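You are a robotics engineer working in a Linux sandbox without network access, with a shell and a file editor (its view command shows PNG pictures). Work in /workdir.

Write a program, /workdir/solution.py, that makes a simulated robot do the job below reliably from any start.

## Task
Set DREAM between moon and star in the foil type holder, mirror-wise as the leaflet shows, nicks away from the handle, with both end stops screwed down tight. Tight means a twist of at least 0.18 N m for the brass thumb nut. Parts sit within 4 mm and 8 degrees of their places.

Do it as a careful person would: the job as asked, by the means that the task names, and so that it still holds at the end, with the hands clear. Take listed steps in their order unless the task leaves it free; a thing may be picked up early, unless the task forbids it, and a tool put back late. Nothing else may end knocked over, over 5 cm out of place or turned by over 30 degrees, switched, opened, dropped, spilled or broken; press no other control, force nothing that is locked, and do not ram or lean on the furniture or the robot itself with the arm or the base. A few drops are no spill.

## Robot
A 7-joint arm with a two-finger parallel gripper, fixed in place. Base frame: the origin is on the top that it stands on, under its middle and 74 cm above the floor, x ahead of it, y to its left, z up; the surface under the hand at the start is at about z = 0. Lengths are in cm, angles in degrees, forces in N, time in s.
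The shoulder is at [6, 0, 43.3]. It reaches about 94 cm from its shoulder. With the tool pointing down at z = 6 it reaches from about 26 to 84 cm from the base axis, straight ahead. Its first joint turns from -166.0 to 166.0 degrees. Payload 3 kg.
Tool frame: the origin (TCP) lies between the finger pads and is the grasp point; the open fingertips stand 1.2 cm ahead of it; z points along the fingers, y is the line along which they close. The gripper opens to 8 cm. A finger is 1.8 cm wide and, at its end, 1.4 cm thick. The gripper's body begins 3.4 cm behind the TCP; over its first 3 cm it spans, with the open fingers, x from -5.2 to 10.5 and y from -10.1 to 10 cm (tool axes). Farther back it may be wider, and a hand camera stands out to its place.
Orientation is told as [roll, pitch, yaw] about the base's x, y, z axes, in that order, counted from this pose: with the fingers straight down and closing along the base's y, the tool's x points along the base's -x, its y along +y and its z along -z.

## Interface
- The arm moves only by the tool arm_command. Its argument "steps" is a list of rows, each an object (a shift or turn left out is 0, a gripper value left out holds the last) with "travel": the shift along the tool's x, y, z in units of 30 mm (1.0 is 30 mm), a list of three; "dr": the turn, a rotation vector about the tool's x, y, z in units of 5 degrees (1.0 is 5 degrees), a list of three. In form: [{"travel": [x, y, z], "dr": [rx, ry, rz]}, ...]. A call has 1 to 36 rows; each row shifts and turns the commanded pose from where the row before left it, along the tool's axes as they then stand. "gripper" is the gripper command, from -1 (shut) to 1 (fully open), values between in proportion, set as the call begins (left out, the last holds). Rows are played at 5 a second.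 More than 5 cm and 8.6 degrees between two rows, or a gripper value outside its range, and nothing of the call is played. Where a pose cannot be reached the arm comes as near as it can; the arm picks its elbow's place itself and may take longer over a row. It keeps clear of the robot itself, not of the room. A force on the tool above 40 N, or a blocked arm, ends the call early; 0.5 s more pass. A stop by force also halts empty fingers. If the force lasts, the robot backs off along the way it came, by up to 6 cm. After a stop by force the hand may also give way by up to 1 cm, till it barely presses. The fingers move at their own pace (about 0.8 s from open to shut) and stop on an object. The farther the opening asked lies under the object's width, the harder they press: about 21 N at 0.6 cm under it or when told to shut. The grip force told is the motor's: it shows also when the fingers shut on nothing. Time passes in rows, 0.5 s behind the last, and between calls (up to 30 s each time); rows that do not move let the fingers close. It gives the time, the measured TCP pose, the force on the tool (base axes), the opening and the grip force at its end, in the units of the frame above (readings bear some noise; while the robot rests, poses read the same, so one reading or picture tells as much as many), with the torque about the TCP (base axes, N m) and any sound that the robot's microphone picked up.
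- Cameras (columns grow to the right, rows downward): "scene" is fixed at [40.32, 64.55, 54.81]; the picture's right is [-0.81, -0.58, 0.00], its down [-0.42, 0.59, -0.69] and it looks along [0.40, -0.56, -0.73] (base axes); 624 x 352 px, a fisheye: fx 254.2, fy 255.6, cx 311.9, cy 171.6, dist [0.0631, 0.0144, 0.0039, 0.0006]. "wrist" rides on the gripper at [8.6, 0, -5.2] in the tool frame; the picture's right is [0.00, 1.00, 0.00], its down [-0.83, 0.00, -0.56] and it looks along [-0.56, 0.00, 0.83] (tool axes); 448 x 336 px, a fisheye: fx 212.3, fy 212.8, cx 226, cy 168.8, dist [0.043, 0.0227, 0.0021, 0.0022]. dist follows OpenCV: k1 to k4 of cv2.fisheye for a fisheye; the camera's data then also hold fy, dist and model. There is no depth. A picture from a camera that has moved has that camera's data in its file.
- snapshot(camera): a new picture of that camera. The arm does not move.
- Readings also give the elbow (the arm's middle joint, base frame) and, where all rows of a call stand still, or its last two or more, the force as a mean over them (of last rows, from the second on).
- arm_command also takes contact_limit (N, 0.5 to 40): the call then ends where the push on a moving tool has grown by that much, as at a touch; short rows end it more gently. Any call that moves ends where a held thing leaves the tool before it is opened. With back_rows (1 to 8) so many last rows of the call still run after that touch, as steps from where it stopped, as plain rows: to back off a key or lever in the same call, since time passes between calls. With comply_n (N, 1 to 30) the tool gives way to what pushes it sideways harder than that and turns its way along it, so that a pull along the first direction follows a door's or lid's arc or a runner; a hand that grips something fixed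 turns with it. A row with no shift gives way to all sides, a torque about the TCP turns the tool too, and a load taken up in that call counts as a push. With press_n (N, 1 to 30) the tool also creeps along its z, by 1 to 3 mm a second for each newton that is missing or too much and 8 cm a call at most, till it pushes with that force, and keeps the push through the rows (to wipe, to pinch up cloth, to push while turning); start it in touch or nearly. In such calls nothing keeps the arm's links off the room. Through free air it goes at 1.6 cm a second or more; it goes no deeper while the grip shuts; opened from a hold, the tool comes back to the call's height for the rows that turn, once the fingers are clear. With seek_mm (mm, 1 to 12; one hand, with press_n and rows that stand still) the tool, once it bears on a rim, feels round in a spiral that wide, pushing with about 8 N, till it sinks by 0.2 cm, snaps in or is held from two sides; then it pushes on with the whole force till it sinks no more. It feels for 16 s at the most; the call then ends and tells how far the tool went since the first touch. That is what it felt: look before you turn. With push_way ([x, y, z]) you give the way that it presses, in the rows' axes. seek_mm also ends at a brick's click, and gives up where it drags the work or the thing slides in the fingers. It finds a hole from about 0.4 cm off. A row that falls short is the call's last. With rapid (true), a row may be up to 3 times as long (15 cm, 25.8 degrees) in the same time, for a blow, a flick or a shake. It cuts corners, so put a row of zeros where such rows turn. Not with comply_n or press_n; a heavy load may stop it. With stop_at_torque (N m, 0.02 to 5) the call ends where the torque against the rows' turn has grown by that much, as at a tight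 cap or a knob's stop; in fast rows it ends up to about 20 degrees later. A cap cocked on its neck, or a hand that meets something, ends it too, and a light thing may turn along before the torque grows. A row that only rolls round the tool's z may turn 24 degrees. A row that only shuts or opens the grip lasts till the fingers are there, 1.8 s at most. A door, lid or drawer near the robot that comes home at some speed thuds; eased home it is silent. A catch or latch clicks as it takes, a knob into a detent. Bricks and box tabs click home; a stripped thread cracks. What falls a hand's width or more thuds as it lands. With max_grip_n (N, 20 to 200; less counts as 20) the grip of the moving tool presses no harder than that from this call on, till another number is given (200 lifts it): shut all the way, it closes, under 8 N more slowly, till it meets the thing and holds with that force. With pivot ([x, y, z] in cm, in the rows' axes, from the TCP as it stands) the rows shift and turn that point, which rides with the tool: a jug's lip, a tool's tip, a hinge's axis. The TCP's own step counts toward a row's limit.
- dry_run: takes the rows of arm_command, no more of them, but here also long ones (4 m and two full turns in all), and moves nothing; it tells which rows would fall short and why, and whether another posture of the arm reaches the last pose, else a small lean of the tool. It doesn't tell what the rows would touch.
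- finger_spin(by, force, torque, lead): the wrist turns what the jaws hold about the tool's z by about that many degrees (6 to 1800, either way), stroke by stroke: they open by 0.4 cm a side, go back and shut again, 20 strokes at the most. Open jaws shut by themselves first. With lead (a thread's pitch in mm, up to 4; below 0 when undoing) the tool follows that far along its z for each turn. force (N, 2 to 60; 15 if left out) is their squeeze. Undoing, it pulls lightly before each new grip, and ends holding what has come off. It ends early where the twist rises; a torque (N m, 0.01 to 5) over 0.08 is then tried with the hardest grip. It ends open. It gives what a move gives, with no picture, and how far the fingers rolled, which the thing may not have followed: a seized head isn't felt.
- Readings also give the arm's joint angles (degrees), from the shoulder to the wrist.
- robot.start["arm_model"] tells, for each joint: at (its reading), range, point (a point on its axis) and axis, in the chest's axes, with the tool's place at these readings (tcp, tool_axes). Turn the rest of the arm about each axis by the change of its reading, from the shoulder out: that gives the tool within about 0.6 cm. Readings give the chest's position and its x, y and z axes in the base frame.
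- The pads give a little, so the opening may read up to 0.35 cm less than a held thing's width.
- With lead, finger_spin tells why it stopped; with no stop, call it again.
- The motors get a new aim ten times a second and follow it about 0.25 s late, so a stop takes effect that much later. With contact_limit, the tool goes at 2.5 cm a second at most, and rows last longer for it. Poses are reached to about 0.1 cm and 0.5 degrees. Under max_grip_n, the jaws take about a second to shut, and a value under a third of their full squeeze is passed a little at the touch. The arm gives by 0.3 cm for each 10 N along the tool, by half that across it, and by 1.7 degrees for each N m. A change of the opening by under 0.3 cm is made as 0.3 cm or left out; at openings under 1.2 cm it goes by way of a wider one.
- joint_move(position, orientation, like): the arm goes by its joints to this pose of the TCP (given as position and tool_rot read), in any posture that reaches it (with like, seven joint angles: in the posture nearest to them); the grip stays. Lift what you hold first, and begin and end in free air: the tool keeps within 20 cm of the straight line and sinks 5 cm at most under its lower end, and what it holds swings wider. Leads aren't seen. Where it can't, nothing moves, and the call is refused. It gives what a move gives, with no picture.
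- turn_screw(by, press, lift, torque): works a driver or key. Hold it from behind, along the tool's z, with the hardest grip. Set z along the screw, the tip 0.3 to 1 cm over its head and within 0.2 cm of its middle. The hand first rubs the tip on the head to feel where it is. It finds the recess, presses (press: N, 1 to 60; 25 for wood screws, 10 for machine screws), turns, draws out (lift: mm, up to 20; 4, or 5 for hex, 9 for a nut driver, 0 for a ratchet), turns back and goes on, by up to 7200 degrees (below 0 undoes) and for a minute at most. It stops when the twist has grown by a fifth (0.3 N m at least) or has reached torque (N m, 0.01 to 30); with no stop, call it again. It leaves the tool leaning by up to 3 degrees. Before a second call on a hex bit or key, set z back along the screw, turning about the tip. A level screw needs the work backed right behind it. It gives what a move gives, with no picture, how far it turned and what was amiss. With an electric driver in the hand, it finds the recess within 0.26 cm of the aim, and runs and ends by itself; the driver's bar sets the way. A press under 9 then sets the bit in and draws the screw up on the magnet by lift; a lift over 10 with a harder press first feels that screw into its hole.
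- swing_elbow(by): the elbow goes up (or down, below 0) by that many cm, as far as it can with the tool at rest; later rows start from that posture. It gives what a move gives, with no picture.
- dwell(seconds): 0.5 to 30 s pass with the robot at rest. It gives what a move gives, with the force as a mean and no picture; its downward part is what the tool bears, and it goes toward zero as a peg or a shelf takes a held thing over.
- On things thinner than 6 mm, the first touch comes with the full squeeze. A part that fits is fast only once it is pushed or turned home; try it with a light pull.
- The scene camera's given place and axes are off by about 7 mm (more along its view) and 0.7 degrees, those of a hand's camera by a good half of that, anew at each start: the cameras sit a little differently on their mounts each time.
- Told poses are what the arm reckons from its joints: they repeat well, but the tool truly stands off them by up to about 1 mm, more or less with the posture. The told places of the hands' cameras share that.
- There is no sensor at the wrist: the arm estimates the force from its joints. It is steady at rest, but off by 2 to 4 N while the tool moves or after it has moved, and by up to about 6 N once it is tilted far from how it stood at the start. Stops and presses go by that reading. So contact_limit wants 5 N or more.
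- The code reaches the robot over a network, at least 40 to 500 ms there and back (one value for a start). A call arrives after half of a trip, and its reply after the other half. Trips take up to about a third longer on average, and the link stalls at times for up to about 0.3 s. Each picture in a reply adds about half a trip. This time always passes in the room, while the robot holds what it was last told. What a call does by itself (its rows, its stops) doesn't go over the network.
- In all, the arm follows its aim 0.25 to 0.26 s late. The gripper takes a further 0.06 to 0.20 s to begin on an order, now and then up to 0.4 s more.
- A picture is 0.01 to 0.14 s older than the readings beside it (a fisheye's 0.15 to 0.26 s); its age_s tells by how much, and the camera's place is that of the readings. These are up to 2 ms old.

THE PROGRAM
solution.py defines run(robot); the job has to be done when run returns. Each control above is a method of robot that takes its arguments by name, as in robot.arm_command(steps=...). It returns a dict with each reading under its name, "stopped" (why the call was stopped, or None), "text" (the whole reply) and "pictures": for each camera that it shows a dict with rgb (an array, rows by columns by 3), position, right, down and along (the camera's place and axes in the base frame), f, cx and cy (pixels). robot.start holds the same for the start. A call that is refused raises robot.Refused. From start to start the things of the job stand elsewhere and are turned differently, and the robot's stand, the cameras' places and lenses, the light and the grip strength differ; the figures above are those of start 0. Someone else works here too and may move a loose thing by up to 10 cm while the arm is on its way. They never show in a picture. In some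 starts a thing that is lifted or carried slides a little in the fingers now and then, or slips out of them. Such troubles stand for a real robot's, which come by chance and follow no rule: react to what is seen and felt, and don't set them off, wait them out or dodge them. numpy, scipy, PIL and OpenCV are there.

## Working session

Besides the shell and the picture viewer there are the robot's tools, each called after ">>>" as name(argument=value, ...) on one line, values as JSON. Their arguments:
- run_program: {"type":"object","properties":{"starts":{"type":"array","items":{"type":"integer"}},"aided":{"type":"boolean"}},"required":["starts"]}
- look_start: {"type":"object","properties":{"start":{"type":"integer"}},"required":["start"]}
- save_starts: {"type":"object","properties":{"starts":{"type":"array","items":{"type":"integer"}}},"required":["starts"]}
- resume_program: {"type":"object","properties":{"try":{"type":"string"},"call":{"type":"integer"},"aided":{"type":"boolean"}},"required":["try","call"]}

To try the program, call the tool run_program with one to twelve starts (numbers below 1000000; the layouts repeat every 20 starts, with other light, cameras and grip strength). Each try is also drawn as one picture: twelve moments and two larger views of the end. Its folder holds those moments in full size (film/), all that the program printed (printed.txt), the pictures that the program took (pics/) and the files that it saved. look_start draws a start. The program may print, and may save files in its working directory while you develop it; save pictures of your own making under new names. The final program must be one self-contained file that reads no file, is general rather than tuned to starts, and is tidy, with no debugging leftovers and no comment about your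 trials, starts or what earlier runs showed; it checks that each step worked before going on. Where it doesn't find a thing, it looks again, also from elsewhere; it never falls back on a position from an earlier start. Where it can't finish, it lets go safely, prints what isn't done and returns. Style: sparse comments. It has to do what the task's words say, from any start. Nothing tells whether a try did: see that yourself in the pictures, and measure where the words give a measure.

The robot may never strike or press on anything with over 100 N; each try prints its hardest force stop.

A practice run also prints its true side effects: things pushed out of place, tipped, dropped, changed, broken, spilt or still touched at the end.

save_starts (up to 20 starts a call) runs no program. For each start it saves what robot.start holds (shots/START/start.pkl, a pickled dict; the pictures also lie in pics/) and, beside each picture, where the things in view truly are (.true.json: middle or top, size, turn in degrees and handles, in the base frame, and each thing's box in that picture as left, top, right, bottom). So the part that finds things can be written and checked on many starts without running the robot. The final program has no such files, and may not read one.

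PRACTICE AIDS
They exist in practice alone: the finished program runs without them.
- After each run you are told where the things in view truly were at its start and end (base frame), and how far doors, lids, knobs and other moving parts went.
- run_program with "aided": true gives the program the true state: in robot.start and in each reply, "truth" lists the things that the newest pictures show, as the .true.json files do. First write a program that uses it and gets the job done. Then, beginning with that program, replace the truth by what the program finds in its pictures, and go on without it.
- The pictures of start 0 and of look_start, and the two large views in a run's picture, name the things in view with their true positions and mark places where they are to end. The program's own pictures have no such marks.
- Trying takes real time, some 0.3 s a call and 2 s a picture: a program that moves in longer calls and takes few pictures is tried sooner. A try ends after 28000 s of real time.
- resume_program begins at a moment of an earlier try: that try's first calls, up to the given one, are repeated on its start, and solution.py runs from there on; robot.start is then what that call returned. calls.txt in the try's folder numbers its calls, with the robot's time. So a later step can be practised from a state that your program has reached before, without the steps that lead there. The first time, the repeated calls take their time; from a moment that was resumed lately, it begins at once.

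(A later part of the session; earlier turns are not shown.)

View /workdir/v/scene_0.png

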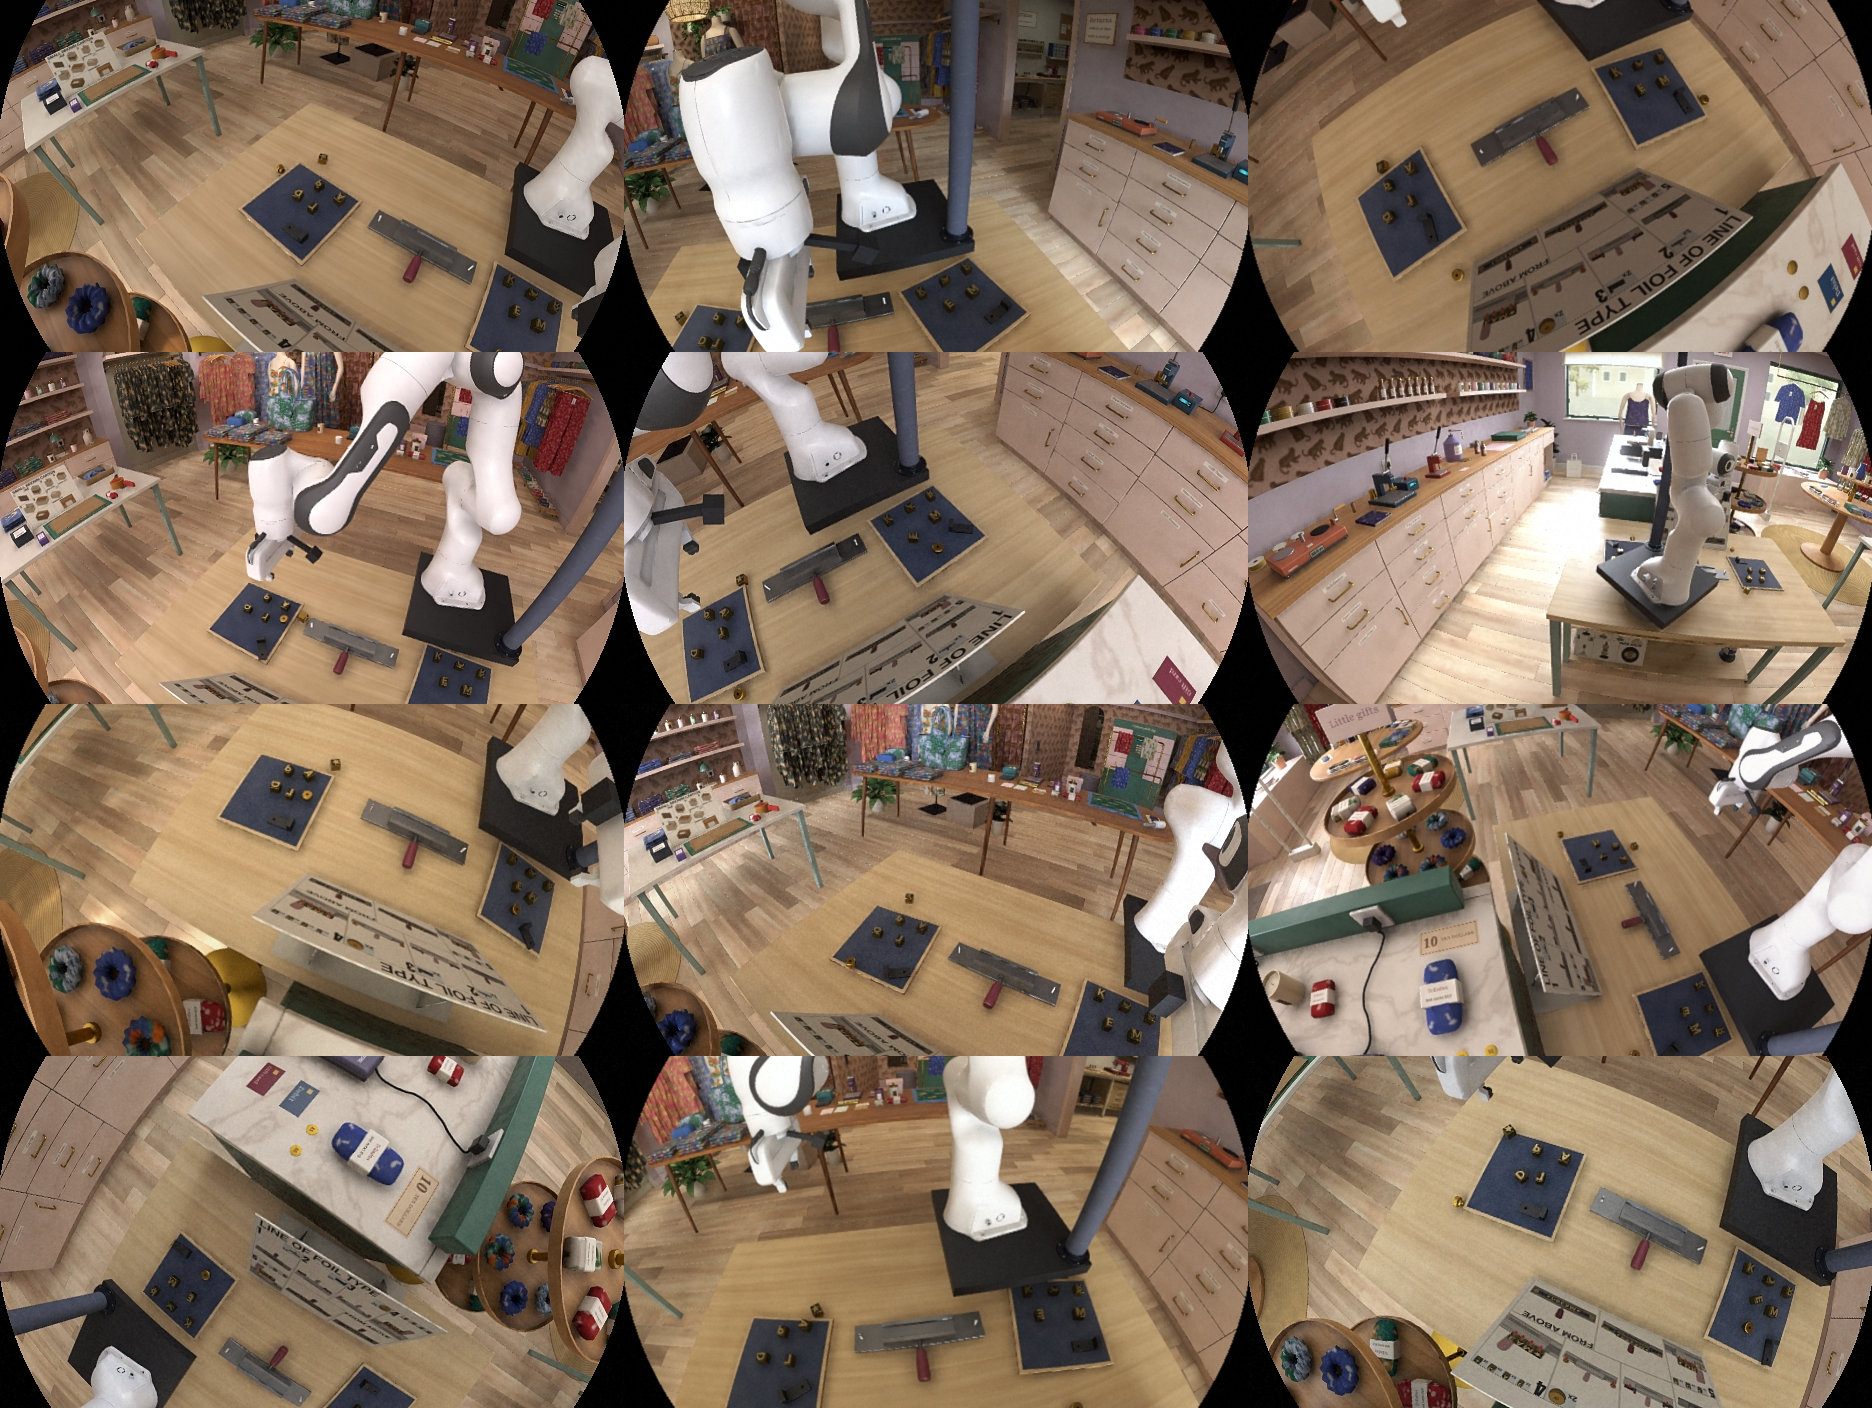

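View /workdir/v/wrist_0.png

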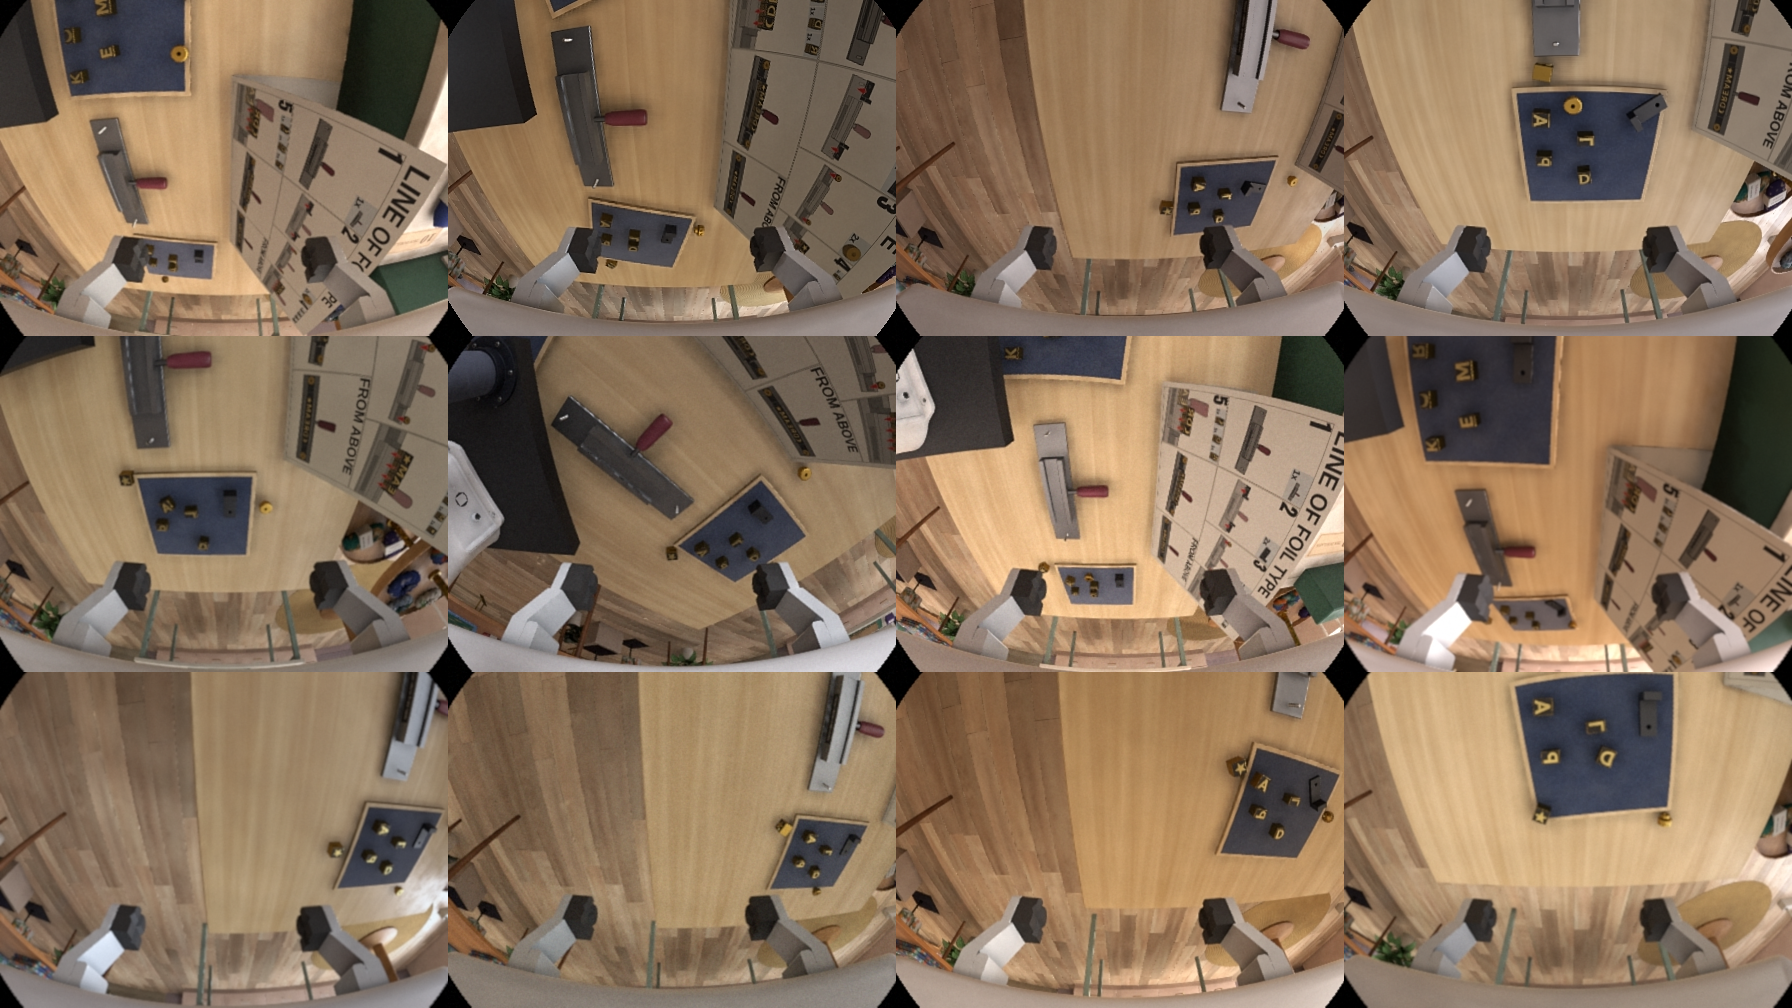

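View /workdir/v/scene_1.png

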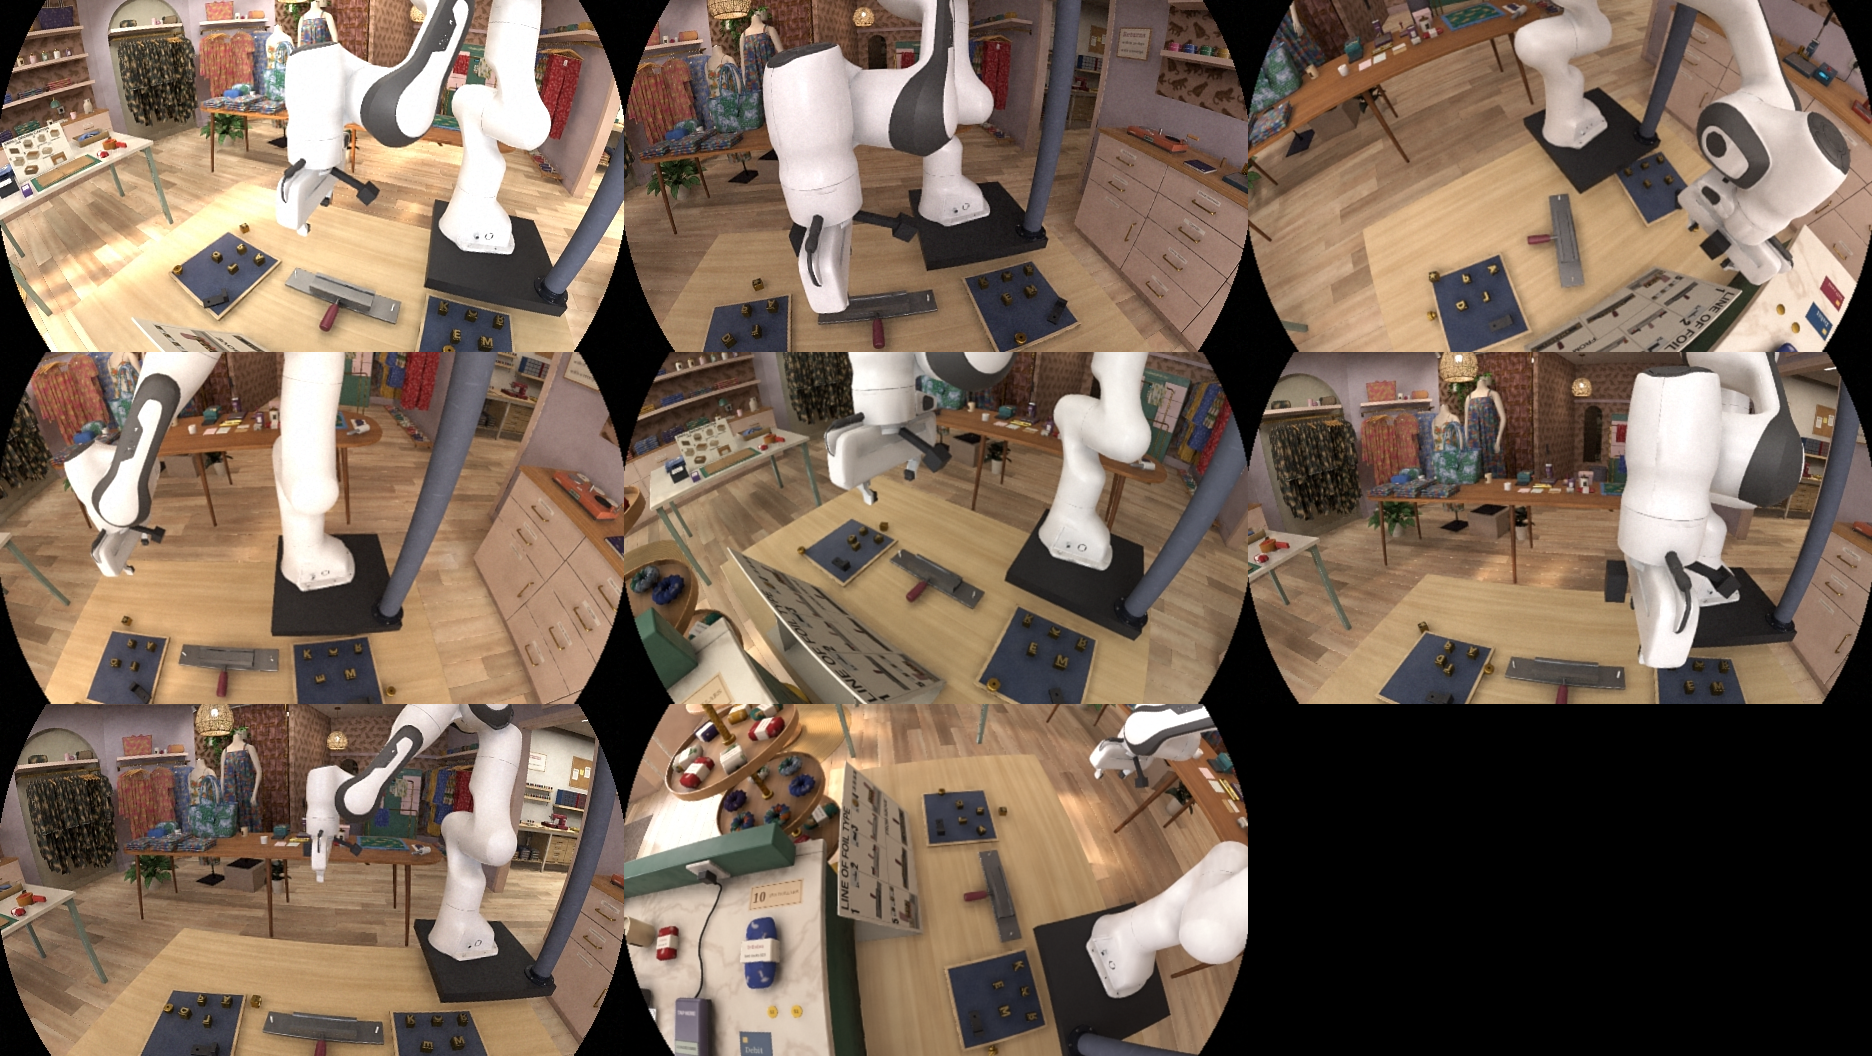

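```bash
cd /workdir && mkdir -p dev && cat > dev/base0.py <<'E'
import numpy as np, cv2, pickle
from scipy.spatial.transform import Rotation as Rot
R0=np.diag([-1.,1,-1])
def rot_of(rpy): return Rot.from_euler('xyz',rpy,degrees=True).as_matrix()@R0
def rpy_of(R): return Rot.from_matrix(R@R0).as_euler('xyz',degrees=True)
def Rz(a): return Rot.from_euler('z',a,degrees=True).as_matrix()
def Rv(v): return Rot.from_rotvec(v,degrees=True).as_matrix()
def down(yaw,lean=0): return Rz(yaw)@R0@Rv([0,lean,0])
CAM=np.array([8.6,0,-5.2]); ALONG=np.array([-.56,0,.828])
class Arm:
    def __init__(s,robot):
        s.r=robot; s.take(robot.start); s.cp=s.p.copy(); s.cR=s.R.copy(); s.n=0; s.log=[]
    def take(s,d):
        s.d=d; s.p=np.array(d['position']); s.R=rot_of(d['tool_rot']); s.q=np.array(d['joint angles']); return d
    def go(s,p,R=None,step=4.5,astep=8,**kw):
        p=np.array(p,float); R=s.R if R is None else R
        rv=Rot.from_matrix(s.R.T@R).as_rotvec(degrees=True)
        n=int(max(1,np.ceil(np.linalg.norm(p-s.p)/step),np.ceil(np.linalg.norm(rv)/astep)))
        rows=[];Rc=s.R.copy()
        for i in range(n):
            rows.append(dict(travel=list(Rc.T@(p-s.p)/n/3),dr=list(rv/n/5))); Rc=Rc@Rv(rv/n)
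        d=s.take(s.r.arm_command(steps=rows,**kw))
        print('go',p.round(2),rpy_of(R).round(1),'->',d['position'],d['tool_rot'],d['stopped'],d['contact_force'],d['joint angles'],list(d.get('pictures',{})))
        return d
    def snap(s,tag,cam='wrist'):
        d=s.r.snapshot(camera=cam)
        pickle.dump(d,open(f's{s.n:03d}_{tag}.pkl','wb')); s.n+=1
        return d
    def look(s,tgt,dist,R,tag):
        p=np.array(tgt)-R@(CAM+ALONG*dist)
        s.go(p,R); return s.snap(tag)
E
cat dev/base0.py > solution.py; cat >> solution.py <<'E'
def run(robot):
    a=Arm(robot)
    print([m for m in dir(robot) if not m.startswith('_')])
    d=a.go([25,35,32],down(90))
    print(d['text']); print(d.keys())
    R=down(90,-26)
    d=a.look([33,57.5,13.3],28,R,'leaf')
    print(d['text']); print(d.keys())
    for z,y in ((19,60.5),(7,54)):
        for x in (18,28,38,48)[::1 if z>10 else -1]:
            a.look([x,y,z],13,R,'leaf')
    a.go([33,33,20],down(90))
    a.look([33,30,2],22,down(90,34),'hold')
    a.look([33,28,2],14,down(90),'hold')
    a.look([23,27,2],13,down(90),'hold')
    a.look([43,27,2],13,down(90),'hold')
    a.go([40,30,15],down(0))
    a.look([43,27,2],13,down(0),'hold')
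    a.look([23,27,2],13,down(0),'hold')
    a.go([40,30,15],down(0))
    a.look([60.7,41.5,2],13,down(0),'stop')
    a.look([60.7,41.5,2],13,down(45),'stop')
    a.look([60.7,41.5,2],13,down(90),'stop')
    a.look([62,30,2],13,down(90),'let')
    a.look([62,30,2],13,down(0),'let')
    a.look([75,27,2],13,down(0),'nut')
    a.look([70,16,2],13,down(0),'star')
    a.go([40,30,20],down(90))
    a.go([10,35,20],down(90))
    a.look([8,42,2],13,down(90),'nut')
    a.look([-2,42,2],13,down(90),'stop')
    a.look([3,30,2],14,down(90),'let')
    a.look([3,28,2],14,down(180),'let')
E
```

```text
(no output)
```

>>> run_program(starts=[0], aided=true)

```text
start 0: the program ran to its end; ended at 64 s after 58 calls; force stops 0; side effects: none; picture: runs/003_start0/film.png
truly, at the start (base frame, cm): foil type holder middle [33.0, 30.0, 1.7], turned 0.0 degrees; star ornament middle [70.0, 16.2, 1.2], turned -69.0 degrees; brass letter m middle [-0.4, 31.6, 2.4], turned -180.0 degrees; brass letter a middle [57.2, 27.2, 2.4], turned -11.0 degrees; brass letter e middle [6.6, 31.2, 2.4], turned 3.0 degrees; brass letter r middle [-4.2, 25.1, 2.4], turned -9.0 degrees; brass letter d middle [66.7, 32.6, 2.4], turned -170.0 degrees; moon ornament middle [2.8, 24.7, 2.4], turned 84.0 degrees; black end stop middle [-2.7, 42.2, 2.5], turned 45.0 degrees; black end stop middle [60.7, 41.5, 2.5], turned -5.0 degrees; brass thumb nut middle [8.1, 42.7, 2.2], turned 110.0 degrees; brass thumb nut middle [77.5, 27.4, 1.3], turned 82.0 degrees; foil type leaflet middle [33.0, 60.0, 13.3], turned 0.0 degrees; dollar coin middle [8.0, 79.0, 18.1], turned -90.0 degrees; first type board middle [3.2, 32.2, 0.6], turned -3.0 degrees; brass letter k middle [9.8, 24.3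, 2.4], turned -3.0 degrees
truly, at the end (base frame, cm): foil type holder middle [33.0, 30.0, 1.7], turned 0.0 degrees; star ornament middle [70.0, 16.2, 1.2], turned -69.0 degrees; brass letter m middle [-0.4, 31.6, 2.4], turned -180.0 degrees; brass letter a middle [57.2, 27.2, 2.4], turned -11.0 degrees; brass letter e middle [6.6, 31.2, 2.4], turned 3.0 degrees; brass letter r middle [-4.2, 25.1, 2.4], turned -9.0 degrees; brass letter d middle [66.7, 32.6, 2.4], turned -170.0 degrees; moon ornament middle [2.8, 24.7, 2.4], turned 84.0 degrees; black end stop middle [-2.7, 42.2, 2.5], turned 45.0 degrees; black end stop middle [60.7, 41.5, 2.5], turned -5.0 degrees; brass thumb nut middle [8.1, 42.7, 2.2], turned 110.0 degrees; brass thumb nut middle [77.5, 27.4, 1.3], turned 82.0 degrees; first type board middle [3.2, 32.2, 0.6], turned -3.0 degrees; brass letter k middle [9.8, 24.3, 2.4], turned -3.0 degrees; foil type leaflet middle [33.0, 60.0, 13.3], turned 0.0 degrees
-7.7, 137.2, 27.5, 9.9, -73.5] []
go [40. 30. 15.] [0. 0. 0.] -> [40.05, 29.93, 14.98] [0.0, 0.4, -0.1] None [0.7, 0.4, 2.2] [82.2, 24.7, -34.4, 142.3, 40.2, 22.0, 12.3] []
go [44.32 27.    7.56] [0. 0. 0.] -> [44.42, 27.01, 7.57] [-0.1, -0.2, 0.0] None [-1.6, 0.5, 1.2] [66.8, 38.2, -23.0, 133.6, 53.6, 17.2, -3.9] []
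go [24.32 27.    7.56] [0. 0. 0.] -> [24.27, 26.96, 7.65] [-0.1, -0.6, -0.1] None [1.2, 0.9, 1.1] [67.5, 29.8, 3.9, 150.3, 87.8, -2.5, -16.8] []
go [40. 30. 15.] [0. 0. 0.] -> [40.0, 30.1, 14.76] [0.0, 0.3, 0.0] None [-0.9, -0.6, 0.0] [80.4, 24.7, -32.4, 142.3, 39.0, 21.1, 13.3] []
go [62.02 41.5   7.56] [0. 0. 0.] -> [61.98, 41.64, 7.57] [0.0, 0.3, 0.0] None [-0.6, -0.4, 1.1] [59.7, 62.4, -28.2, 83.3, 37.4, 44.1, 17.0] []
go [61.63 42.43  7.56] [ 0.  0. 45.] -> [61.65, 42.37, 7.47] [0.0, 0.0, 45.2] None [-0.8, 0.2, 2.4] [54.8, 60.3, -21.0, 83.7, 28.2, 41.3, -23.1] []
go [60.7  42.82  7.56] [ 0.  0. 90.] -> [60.66, 42.78, 7.57] [-0.2, 0.1, 90.2] None [1.3, -0.2, 1.2] [49.8, 57.6, -13.6, 86.2, 18.4, 38.4, -62.4] []
go [62.   31.32  7.56] [ 0.  0. 90.] -> [61.97, 31.3, 7.59] [-0.2, -0.1, 90.1] None [0.2, 0.4, 0.6] [42.3, 50.4, -13.1, 101.0, 20.0, 30.6, -73.5] []
go [63.32 30.    7.56] [0. 0. 0.] -> [63.33, 30.05, 7.55] [0.3, 0.3, -0.4] None [-0.3, 0.7, 1.0] [54.6, 56.0, -28.5, 97.4, 41.2, 37.7, 3.4] []
go [76.32 27.    7.56] [0. 0. 0.] -> [76.35, 27.12, 7.6] [-0.1, 0.1, 0.1] None [-0.2, 0.7, 1.3] [38.8, 72.5, -28.6, 62.1, 34.6, 53.3, 6.9] []
go [71.32 16.    7.56] [0. 0. 0.] -> [71.37, 15.9, 7.59] [-0.1, 0.1, 0.1] None [0.1, 0.6, -0.1] [39.3, 59.2, -28.8, 90.8, 39.3, 40.7, -8.5] []
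go [40. 30. 20.] [ 0.  0. 90.] -> [39.89, 29.97, 19.88] [-0.5, 0.1, 90.3] None [1.5, 0.0, 1.0] [66.2, 11.7, -22.7, 146.6, 10.7, 22.6, -56.3] []
go [10. 35. 20.] [ 0.  0. 90.] -> [10.04, 35.16, 20.18] [0.2, -0.1, 89.6] None [1.6, -0.4, 0.5] [86.5, -1.7, -3.1, 164.5, 0.4, 17.2, -6.6] []
go [ 8.   43.32  7.56] [ 0.  0. 90.] -> [7.97, 43.38, 7.55] [0.0, 0.1, 90.2] None [-0.3, -0.1, 1.0] [91.1, 31.6, -1.6, 143.9, 10.5, 4.7, -10.9] []
go [-2.   43.32  7.56] [ 0.  0. 90.] -> [-1.99, 43.32, 7.54] [-0.2, 0.0, 89.6] None [0.9, 0.8, 2.1] [105.6, 32.0, -2.5, 142.9, 12.8, 5.3, 1.2] []
go [ 3.   30.76  8.39] [ 0.  0. 90.] -> [3.03, 30.7, 8.44] [0.4, -0.2, 90.1] None [-1.0, 0.7, 0.9] [92.1, 25.3, 5.6, 165.2, 10.6, -10.8, -3.5] []
go [ 2.24 28.    8.39] [  0.   0. 180.] -> [2.26, 28.08, 8.38] [0.2, 0.1, -179.7] None [2.1, 0.8, 2.1] [105.4, 26.0, -13.3, 167.8, -24.2, -14.2, -63.4] []
```

```bash
cd /workdir && ls runs/003_start0 runs/003_start0/* | head -120 | tr '\n' ' '; head -c 3500 runs/003_start0/printed.txt; head -5 runs/003_start0/calls.txt
```

```text
runs/003_start0/calls.txt runs/003_start0/film.png runs/003_start0/printed.txt runs/003_start0/s000_leaf.pkl runs/003_start0/s001_leaf.pkl runs/003_start0/s002_leaf.pkl runs/003_start0/s003_leaf.pkl runs/003_start0/s004_leaf.pkl runs/003_start0/s005_leaf.pkl runs/003_start0/s006_leaf.pkl runs/003_start0/s007_leaf.pkl runs/003_start0/s008_leaf.pkl runs/003_start0/s009_hold.pkl runs/003_start0/s010_hold.pkl runs/003_start0/s011_hold.pkl runs/003_start0/s012_hold.pkl runs/003_start0/s013_hold.pkl runs/003_start0/s014_hold.pkl runs/003_start0/s015_stop.pkl runs/003_start0/s016_stop.pkl runs/003_start0/s017_stop.pkl runs/003_start0/s018_let.pkl runs/003_start0/s019_let.pkl runs/003_start0/s020_nut.pkl runs/003_start0/s021_star.pkl runs/003_start0/s022_nut.pkl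 runs/003_start0/s023_stop.pkl runs/003_start0/s024_let.pkl runs/003_start0/s025_let.pkl runs/003_start0/solution.py  runs/003_start0: calls.txt film film.png pics printed.txt s000_leaf.pkl s001_leaf.pkl s002_leaf.pkl s003_leaf.pkl s004_leaf.pkl s005_leaf.pkl s006_leaf.pkl s007_leaf.pkl s008_leaf.pkl s009_hold.pkl s010_hold.pkl s011_hold.pkl s012_hold.pkl s013_hold.pkl s014_hold.pkl s015_stop.pkl s016_stop.pkl s017_stop.pkl s018_let.pkl s019_let.pkl s020_nut.pkl s021_star.pkl s022_nut.pkl s023_stop.pkl s024_let.pkl s025_let.pkl solution.py  runs/003_start0/film: 00_0s.png 01_6s.png 02_12s.png 03_18s.png 04_24s.png 05_30s.png 06_35s.png 07_41s.png 08_47s.png 09_54s.png 10_60s.png 11_64s.png  runs/003_start0/pics: 000_scene.json 000_scene.png 000_wrist.json 000_wrist.png 003_wrist.json 003_wrist.png 006_wrist.json 006_wrist.png 008_wrist.json 008_wrist.png 010_wrist.json 010_wrist.png 012_wrist.json 012_wrist.png 015_wrist.json 015_wrist.png 017_wrist.json 017_wrist.png 019_wrist.json 019_wrist.png 021_wrist.json 021_wrist.png 025_wrist.json 025_wrist.png 027_wrist.json 027_wrist.png 030_wrist.json 030_wrist.png 032_wrist.json 032_wrist.png 036_wrist.json 036_wrist.png 038_wrist.json 038_wrist.png 042_wrist.json 042_wrist.png 045_wrist.json 045_wrist.png 047_wrist.json 047_wrist.png ['Refused', 'start']
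go [25. 35. 32.] [ 0.  0. 90.] -> [24.93, 35.04, 32.01] [0.1, -0.2, 90.3] None [0.3, 1.4, 2.0] [75.6, -16.2, -14.7, 154.2, -5.9, 41.6, -24.4] []
time_s: 3.0
position: [24.93, 35.04, 32.01]
tool_rot: [0.1, -0.2, 90.3]
contact_force: [0.3, 1.4, 2.0]
torque: [-0.23, 0.0, 0.12]
gripper_width: 8.01
grip_force: 0.0
joint angles: [75.6, -16.2, -14.7, 154.2, -5.9, 41.6, -24.4]
elbow: [7.7, -1.7, 75.92]
joints allow a turn about the tool's z of: [150.0, -220.0]
chest position: [-0.0, 0.01, 43.31]
chest axes: [[1.0, 0.0, 0.0], [0.0, 1.0, 0.0], [0.0, 0.0, 1.0]]
dict_keys(['stopped', 'text', 'time_s', 'position', 'tool_rot', 'contact_force', 'torque', 'gripper_width', 'grip_force', 'joint angles', 'elbow', "joints allow a turn about the tool's z of", 'chest position', 'chest axes', 'truth', 'pictures'])
go [33.   43.25 26.36] [ -0. -26.  90.] -> [33.13, 43.17, 26.33] [-0.2, -25.9, 89.7] None [0.4, -0.2, 1.4] [82.1, 7.2, -20.6, 142.8, 64.3, 15.6, -88.1] []
taken
dict_keys(['stopped', 'text', 'taken', 'truth', 'pictures'])
go [18.   59.25 24.58] [ -0. -26.  90.] -> [17.86, 59.22, 24.51] [-0.2, -25.6, 90.1] None [0.2, -1.4, 1.1] [97.7, 22.0, -14.0, 127.7, 53.1, 8.5, -55.4] []
go [28.   59.25 24.58] [ -0. -26.  90.] -> [28.13, 59.29, 24.56] [0.2, -26.2, 90.2] None [-0.3, -0.2, 0.4] [86.1, 25.1, -13.9, 121.1, 55.8, 15.5, -67.3] []
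go [38.   59.25 24.58] [ -0. -26.  90.] -> [37.99, 59.21, 24.53] [0.3, -26.0, 89.7] None [-1.8, -0.2, 1.9] [78.3, 30.6, -16.7, 111.6, 54.4, 23.6, -72.0] []
go [48.   59.25 24.58] [ -0. -26.  90.] -> [47.94, 59.23, 24.7] [-0.1, -26.1, 90.0] None [0.8, 0.0, 1.2] [68.9, 38.1, -17.1, 98.4, 50.8, 31.7, -73.8] []
go [48.   52.75 12.58] [ -0. -26.  90.] -> [48.04, 52.78, 12.54] [-0.3, -26.3, 90.0] None [-0.7, 1.2, 1.3] [60.9, 45.5, -8.9, 103.1, 67.8, 22.2, -96.1] []
go [38.   52.75 12.58] [ -0. -26.  90.] -> [37.99, 52.66, 12.64] [0.0, -25.9, 90.2] None [1.4, 0.0, 1.0] [65.1, 39.0, -2.7, 114.5, 77.3, 13.5, -101.1] []
go [28.   52.75 12.58] [ -0. -26.  90.] -> [27.99, 52.78, 12.59] [0.1, -25.9, 90.2] None [2.3, 2.1, 1.0] [67.3, 35.9, 6.6, 119.9, 93.5, 4.1, -111.0] []
go [18.   52.75 12.58] [ -0. -26.  90.] -> [18.1, 52.81, 12.63] [0.0, -25.9, 89.6] None [0.8, 1.0, -0.1] [80.3, 34.7, 4.1, 119.9, 119.7, 0.6, -126.0] []
go [33. 33. 20.] [ 0.  0. 90.] -> [32.99, 33.1, 19.95] [0.0, -0.1, 90.1] None [-0.5, -0.7, 0.8] [87.3, 9.5, -33.8, 151.0, 14.6, 21.7, -49.9] []
go [33.   34.19 14.87] [ 0. 34. 90.] -> [33.0, 34.14, 14.9] [0.0, 34.3, 89.9] None [-0.2, -0.8, 0.3] [94.4, 33.0, -35.4, 127.7, 1.8, 54.8, -32.6] []
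go [33.   28.76  8.39] [ 0.  0. 90.] -> [33.03, 28.75, 8.33] [0.2, -0.2, 90.3] None [-1.0, 0.7, 2.0] [55.7, 28.4, -1.9, 149.8, 32.9, 2.1, -69.3] []
go [23.   28.32  7.56] [ 0.  0. 90.] -> [22.92, 28.31, 7.51] [-0.3, 0.2, 89.7] None [1.3, -0.9, 0.6] [57.3, 28.6, 10.4, 158.7, 38.3, -8.6, -61.2] []
go [43.   28.32  7.56] [ 0.  0. 90.] -> [43.03, 28.42, 7.53] [0.1, -0.2, 90.1] None [-1.1, -0.8, 1.4] [50.2, 34.3, -7.7, 137.2, 27.5, 9.9, -73.5] []
go [40. 30. 15.] [0. 0. 0.] -> [40.05, 29.93, 14.98] [0.0, 0.4, -0.1] None [0.7, 0.4, 2.2] [82.2, 24.7, -34.4, 142.3, 40.2, 22.0, 12.3] []
go [44.32 27.    7.56] [0. 0. 0.] -> [44.42, 27.01, 7.57] [-0.1, -0.2, 0.0] None [-1.6, 0.5, 1.2] [66.8, 38.2, -23.0, 133.6, 53.6, 17.2, -3.9] []
go [24.32 27.    7.56] [0. 0. 0.] -> [24.27, 26.96, 7.65] [-0.1, -0.6, -0.1] None [1.2, 0.9, 1.1] [67.5, 29.8, 3.9, 150.3, 87.8, -2.5, -16.8] []
go [40. 30. 15.] [0. 0. 0.] -> [40.0, 30.1, 14.76] 1 3.0 s arm_command
2 4.5 s arm_command
3 4.5 s snapshot
4 6.2 s arm_command
5 6.2 s snapshot
```

View /workdir/runs/003_start0/film.png

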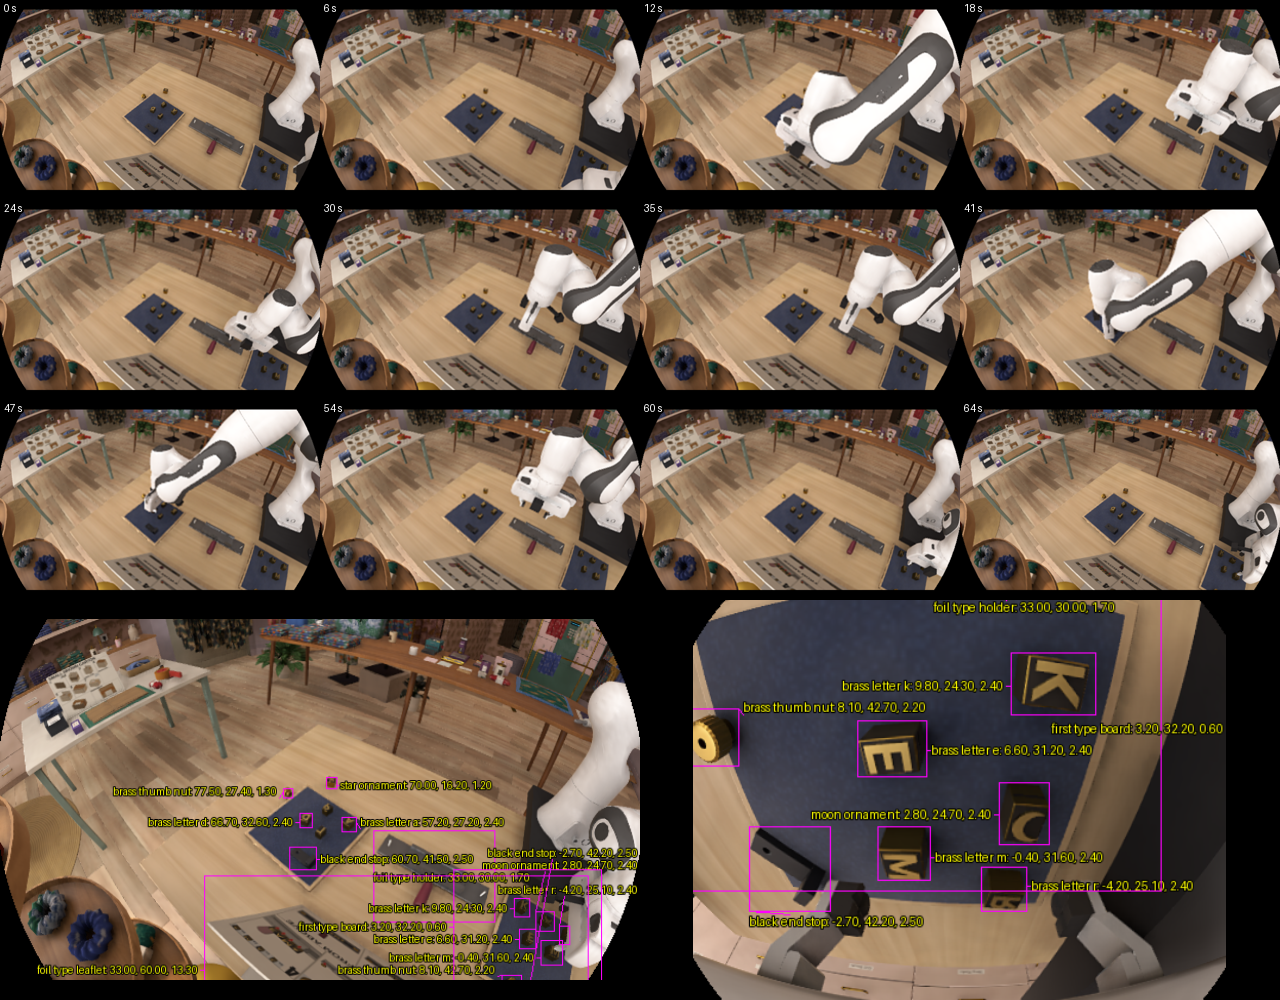

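```bash
cd /workdir && cat > dev/vis.py <<'E'
import numpy as np, cv2, pickle, glob
def proj(c,P):
    P=np.asarray(P,float); d=P-c['position']
    x=d@c['right'];y=d@c['down'];z=d@c['along']
    r=np.hypot(x,y)+1e-12; t=np.arctan2(r,z); k=c['dist']; t2=t*t
    td=t*(1+t2*(k[0]+t2*(k[1]+t2*(k[2]+t2*k[3]))))
    return np.stack([c['cx']+c['f']*td*x/r,c['cy']+c['fy']*td*y/r],-1)
def undist(c,f=420,W=900,H=700,flip=False):
    u,v=np.meshgrid(np.arange(W)-W/2,np.arange(H)-H/2)
    if flip:u=-u;v=-v
    P=c['position']+u[...,None]/f*c['right']+v[...,None]/f*c['down']+c['along']
    m=proj(c,P).astype(np.float32)
    return cv2.remap(c['rgb'][...,::-1],m[...,0],m[...,1],cv2.INTER_CUBIC)
def plane(c,o,ex,ey,w,h,ppc):
    u,v=np.meshgrid((np.arange(int(w*ppc))+.5)/ppc-w/2,(np.arange(int(h*ppc))+.5)/ppc-h/2)
    P=np.array(o)+u[...,None]*np.array(ex)-v[...,None]*np.array(ey)
    m=proj(c,P).astype(np.float32)
    return cv2.remap(c['rgb'][...,::-1],m[...,0],m[...,1],cv2.INTER_CUBIC)
def load(p): 
    d=pickle.load(open(p,'rb')); return list(d['pictures'].values())[0]
def sheet(ims,n):
    ims=list(ims)
    while len(ims)%n: ims.append(np.zeros_like(ims[0]))
    return np.vstack([np.hstack(ims[i:i+n]) for i in range(0,len(ims),n)])
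E
cd dev; python3 -c "
from vis import *
F=sorted(glob.glob('../runs/003_start0/s0*.pkl'))
C=[load(f) for f in F]
cv2.imwrite('../v/a.png',undist(C[0],800,1400,1000,True))
cv2.imwrite('../v/b.png',sheet([undist(c,340,480,480,True) for c in C[1:5]+C[5:9][::-1]],4))
"
```

```text
(no output)
```

View /workdir/v/a.png

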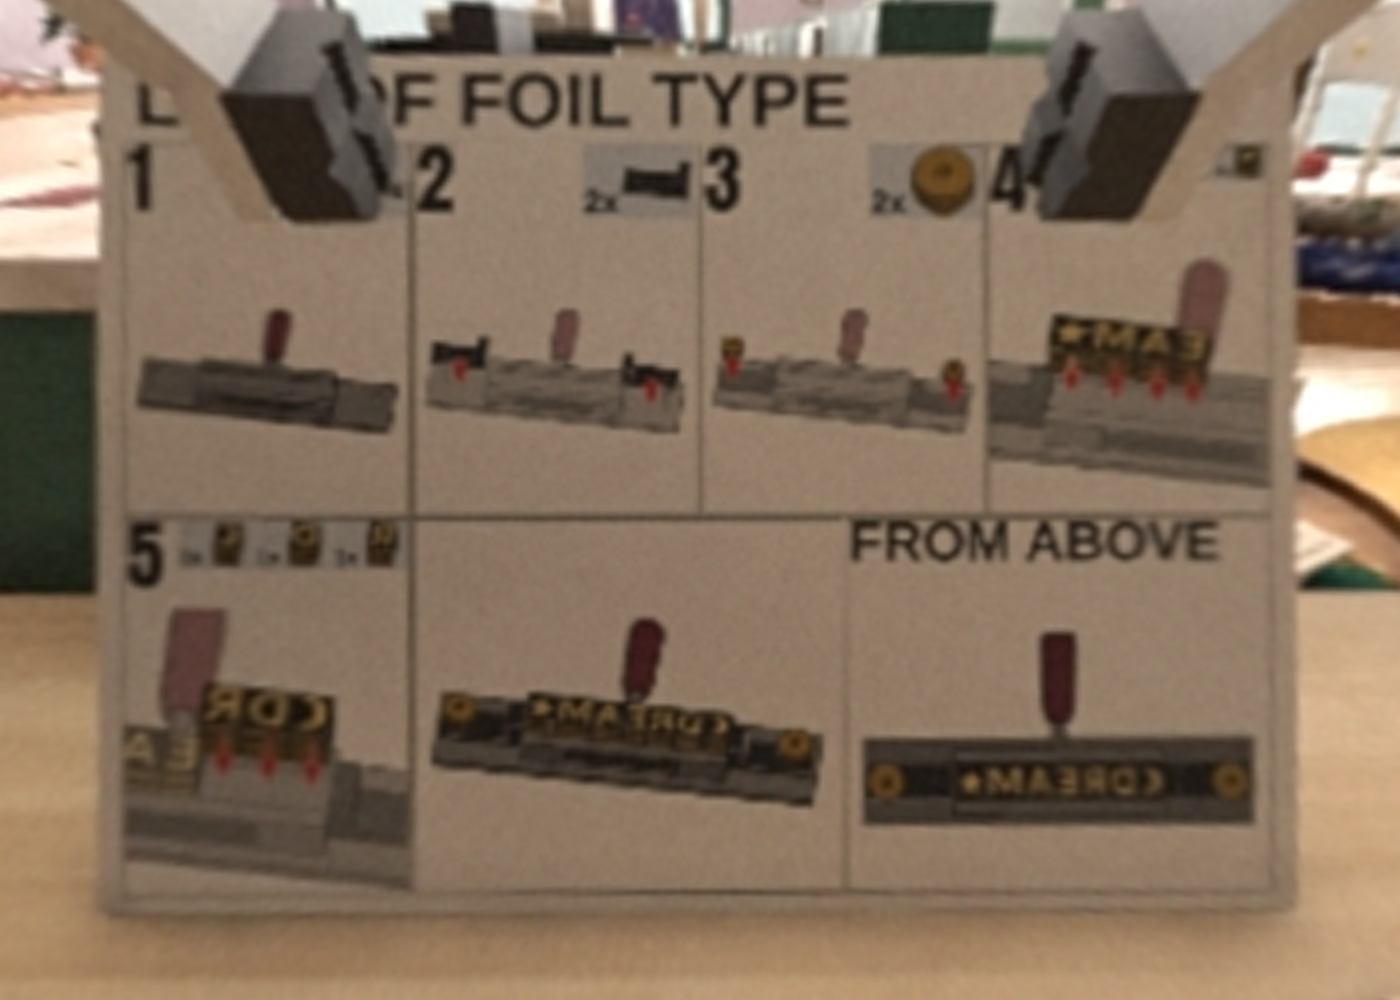

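View /workdir/v/b.png

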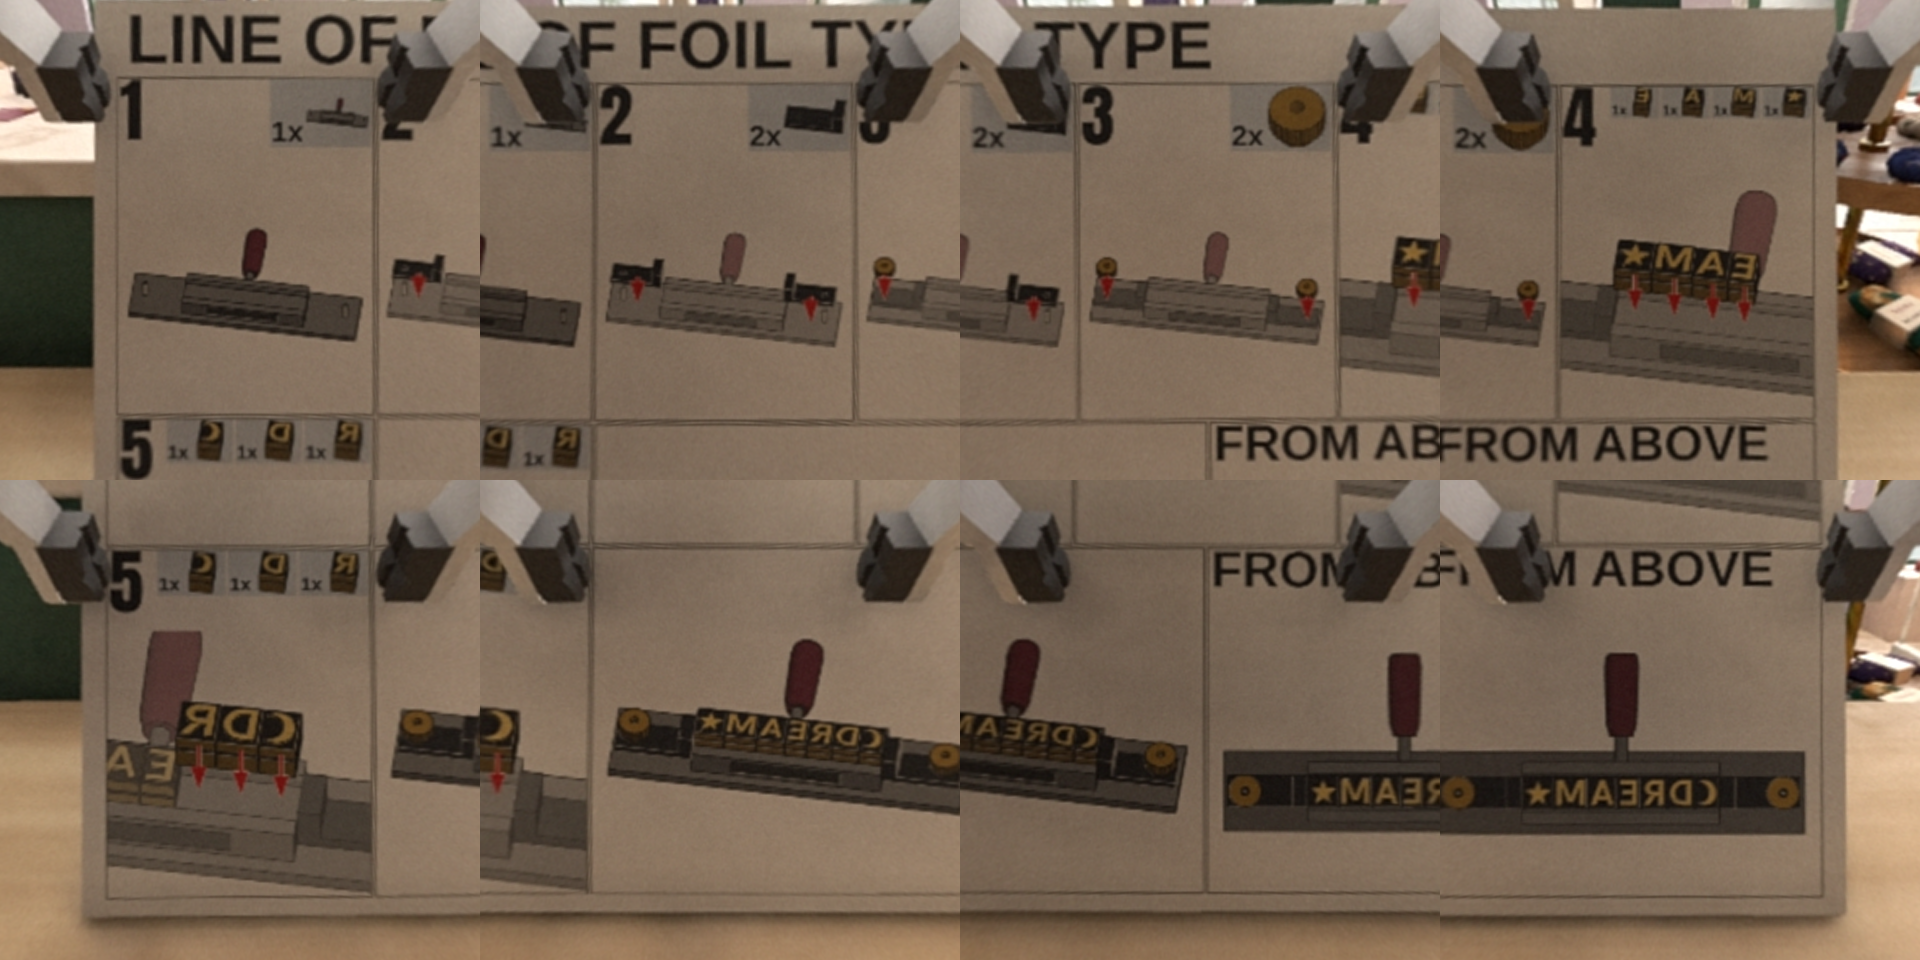

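```bash
cd /workdir/dev; python3 -c "
from vis import *
F=sorted(glob.glob('../runs/003_start0/s0*.pkl'))
C=[load(f) for f in F]
def g(i): return (255*(i/255.)**.7).astype(np.uint8)
cv2.imwrite('../v/a.png',g(sheet([undist(c,440,900,560,True) for c in C[9:15]],2)))
cv2.imwrite('../v/b.png',g(sheet([undist(c,700,600,500,True) for c in C[15:24]],3)))
cv2.imwrite('../v/c.png',g(np.vstack([undist(C[2],1500,1600,1200,True)[550:1000],undist(C[5],1300,2000,1200,True)[700:1050,:1600],undist(C[7],1100,2400,1200,True)[480:900,800:]])))
"
```

```text
(no output)
```

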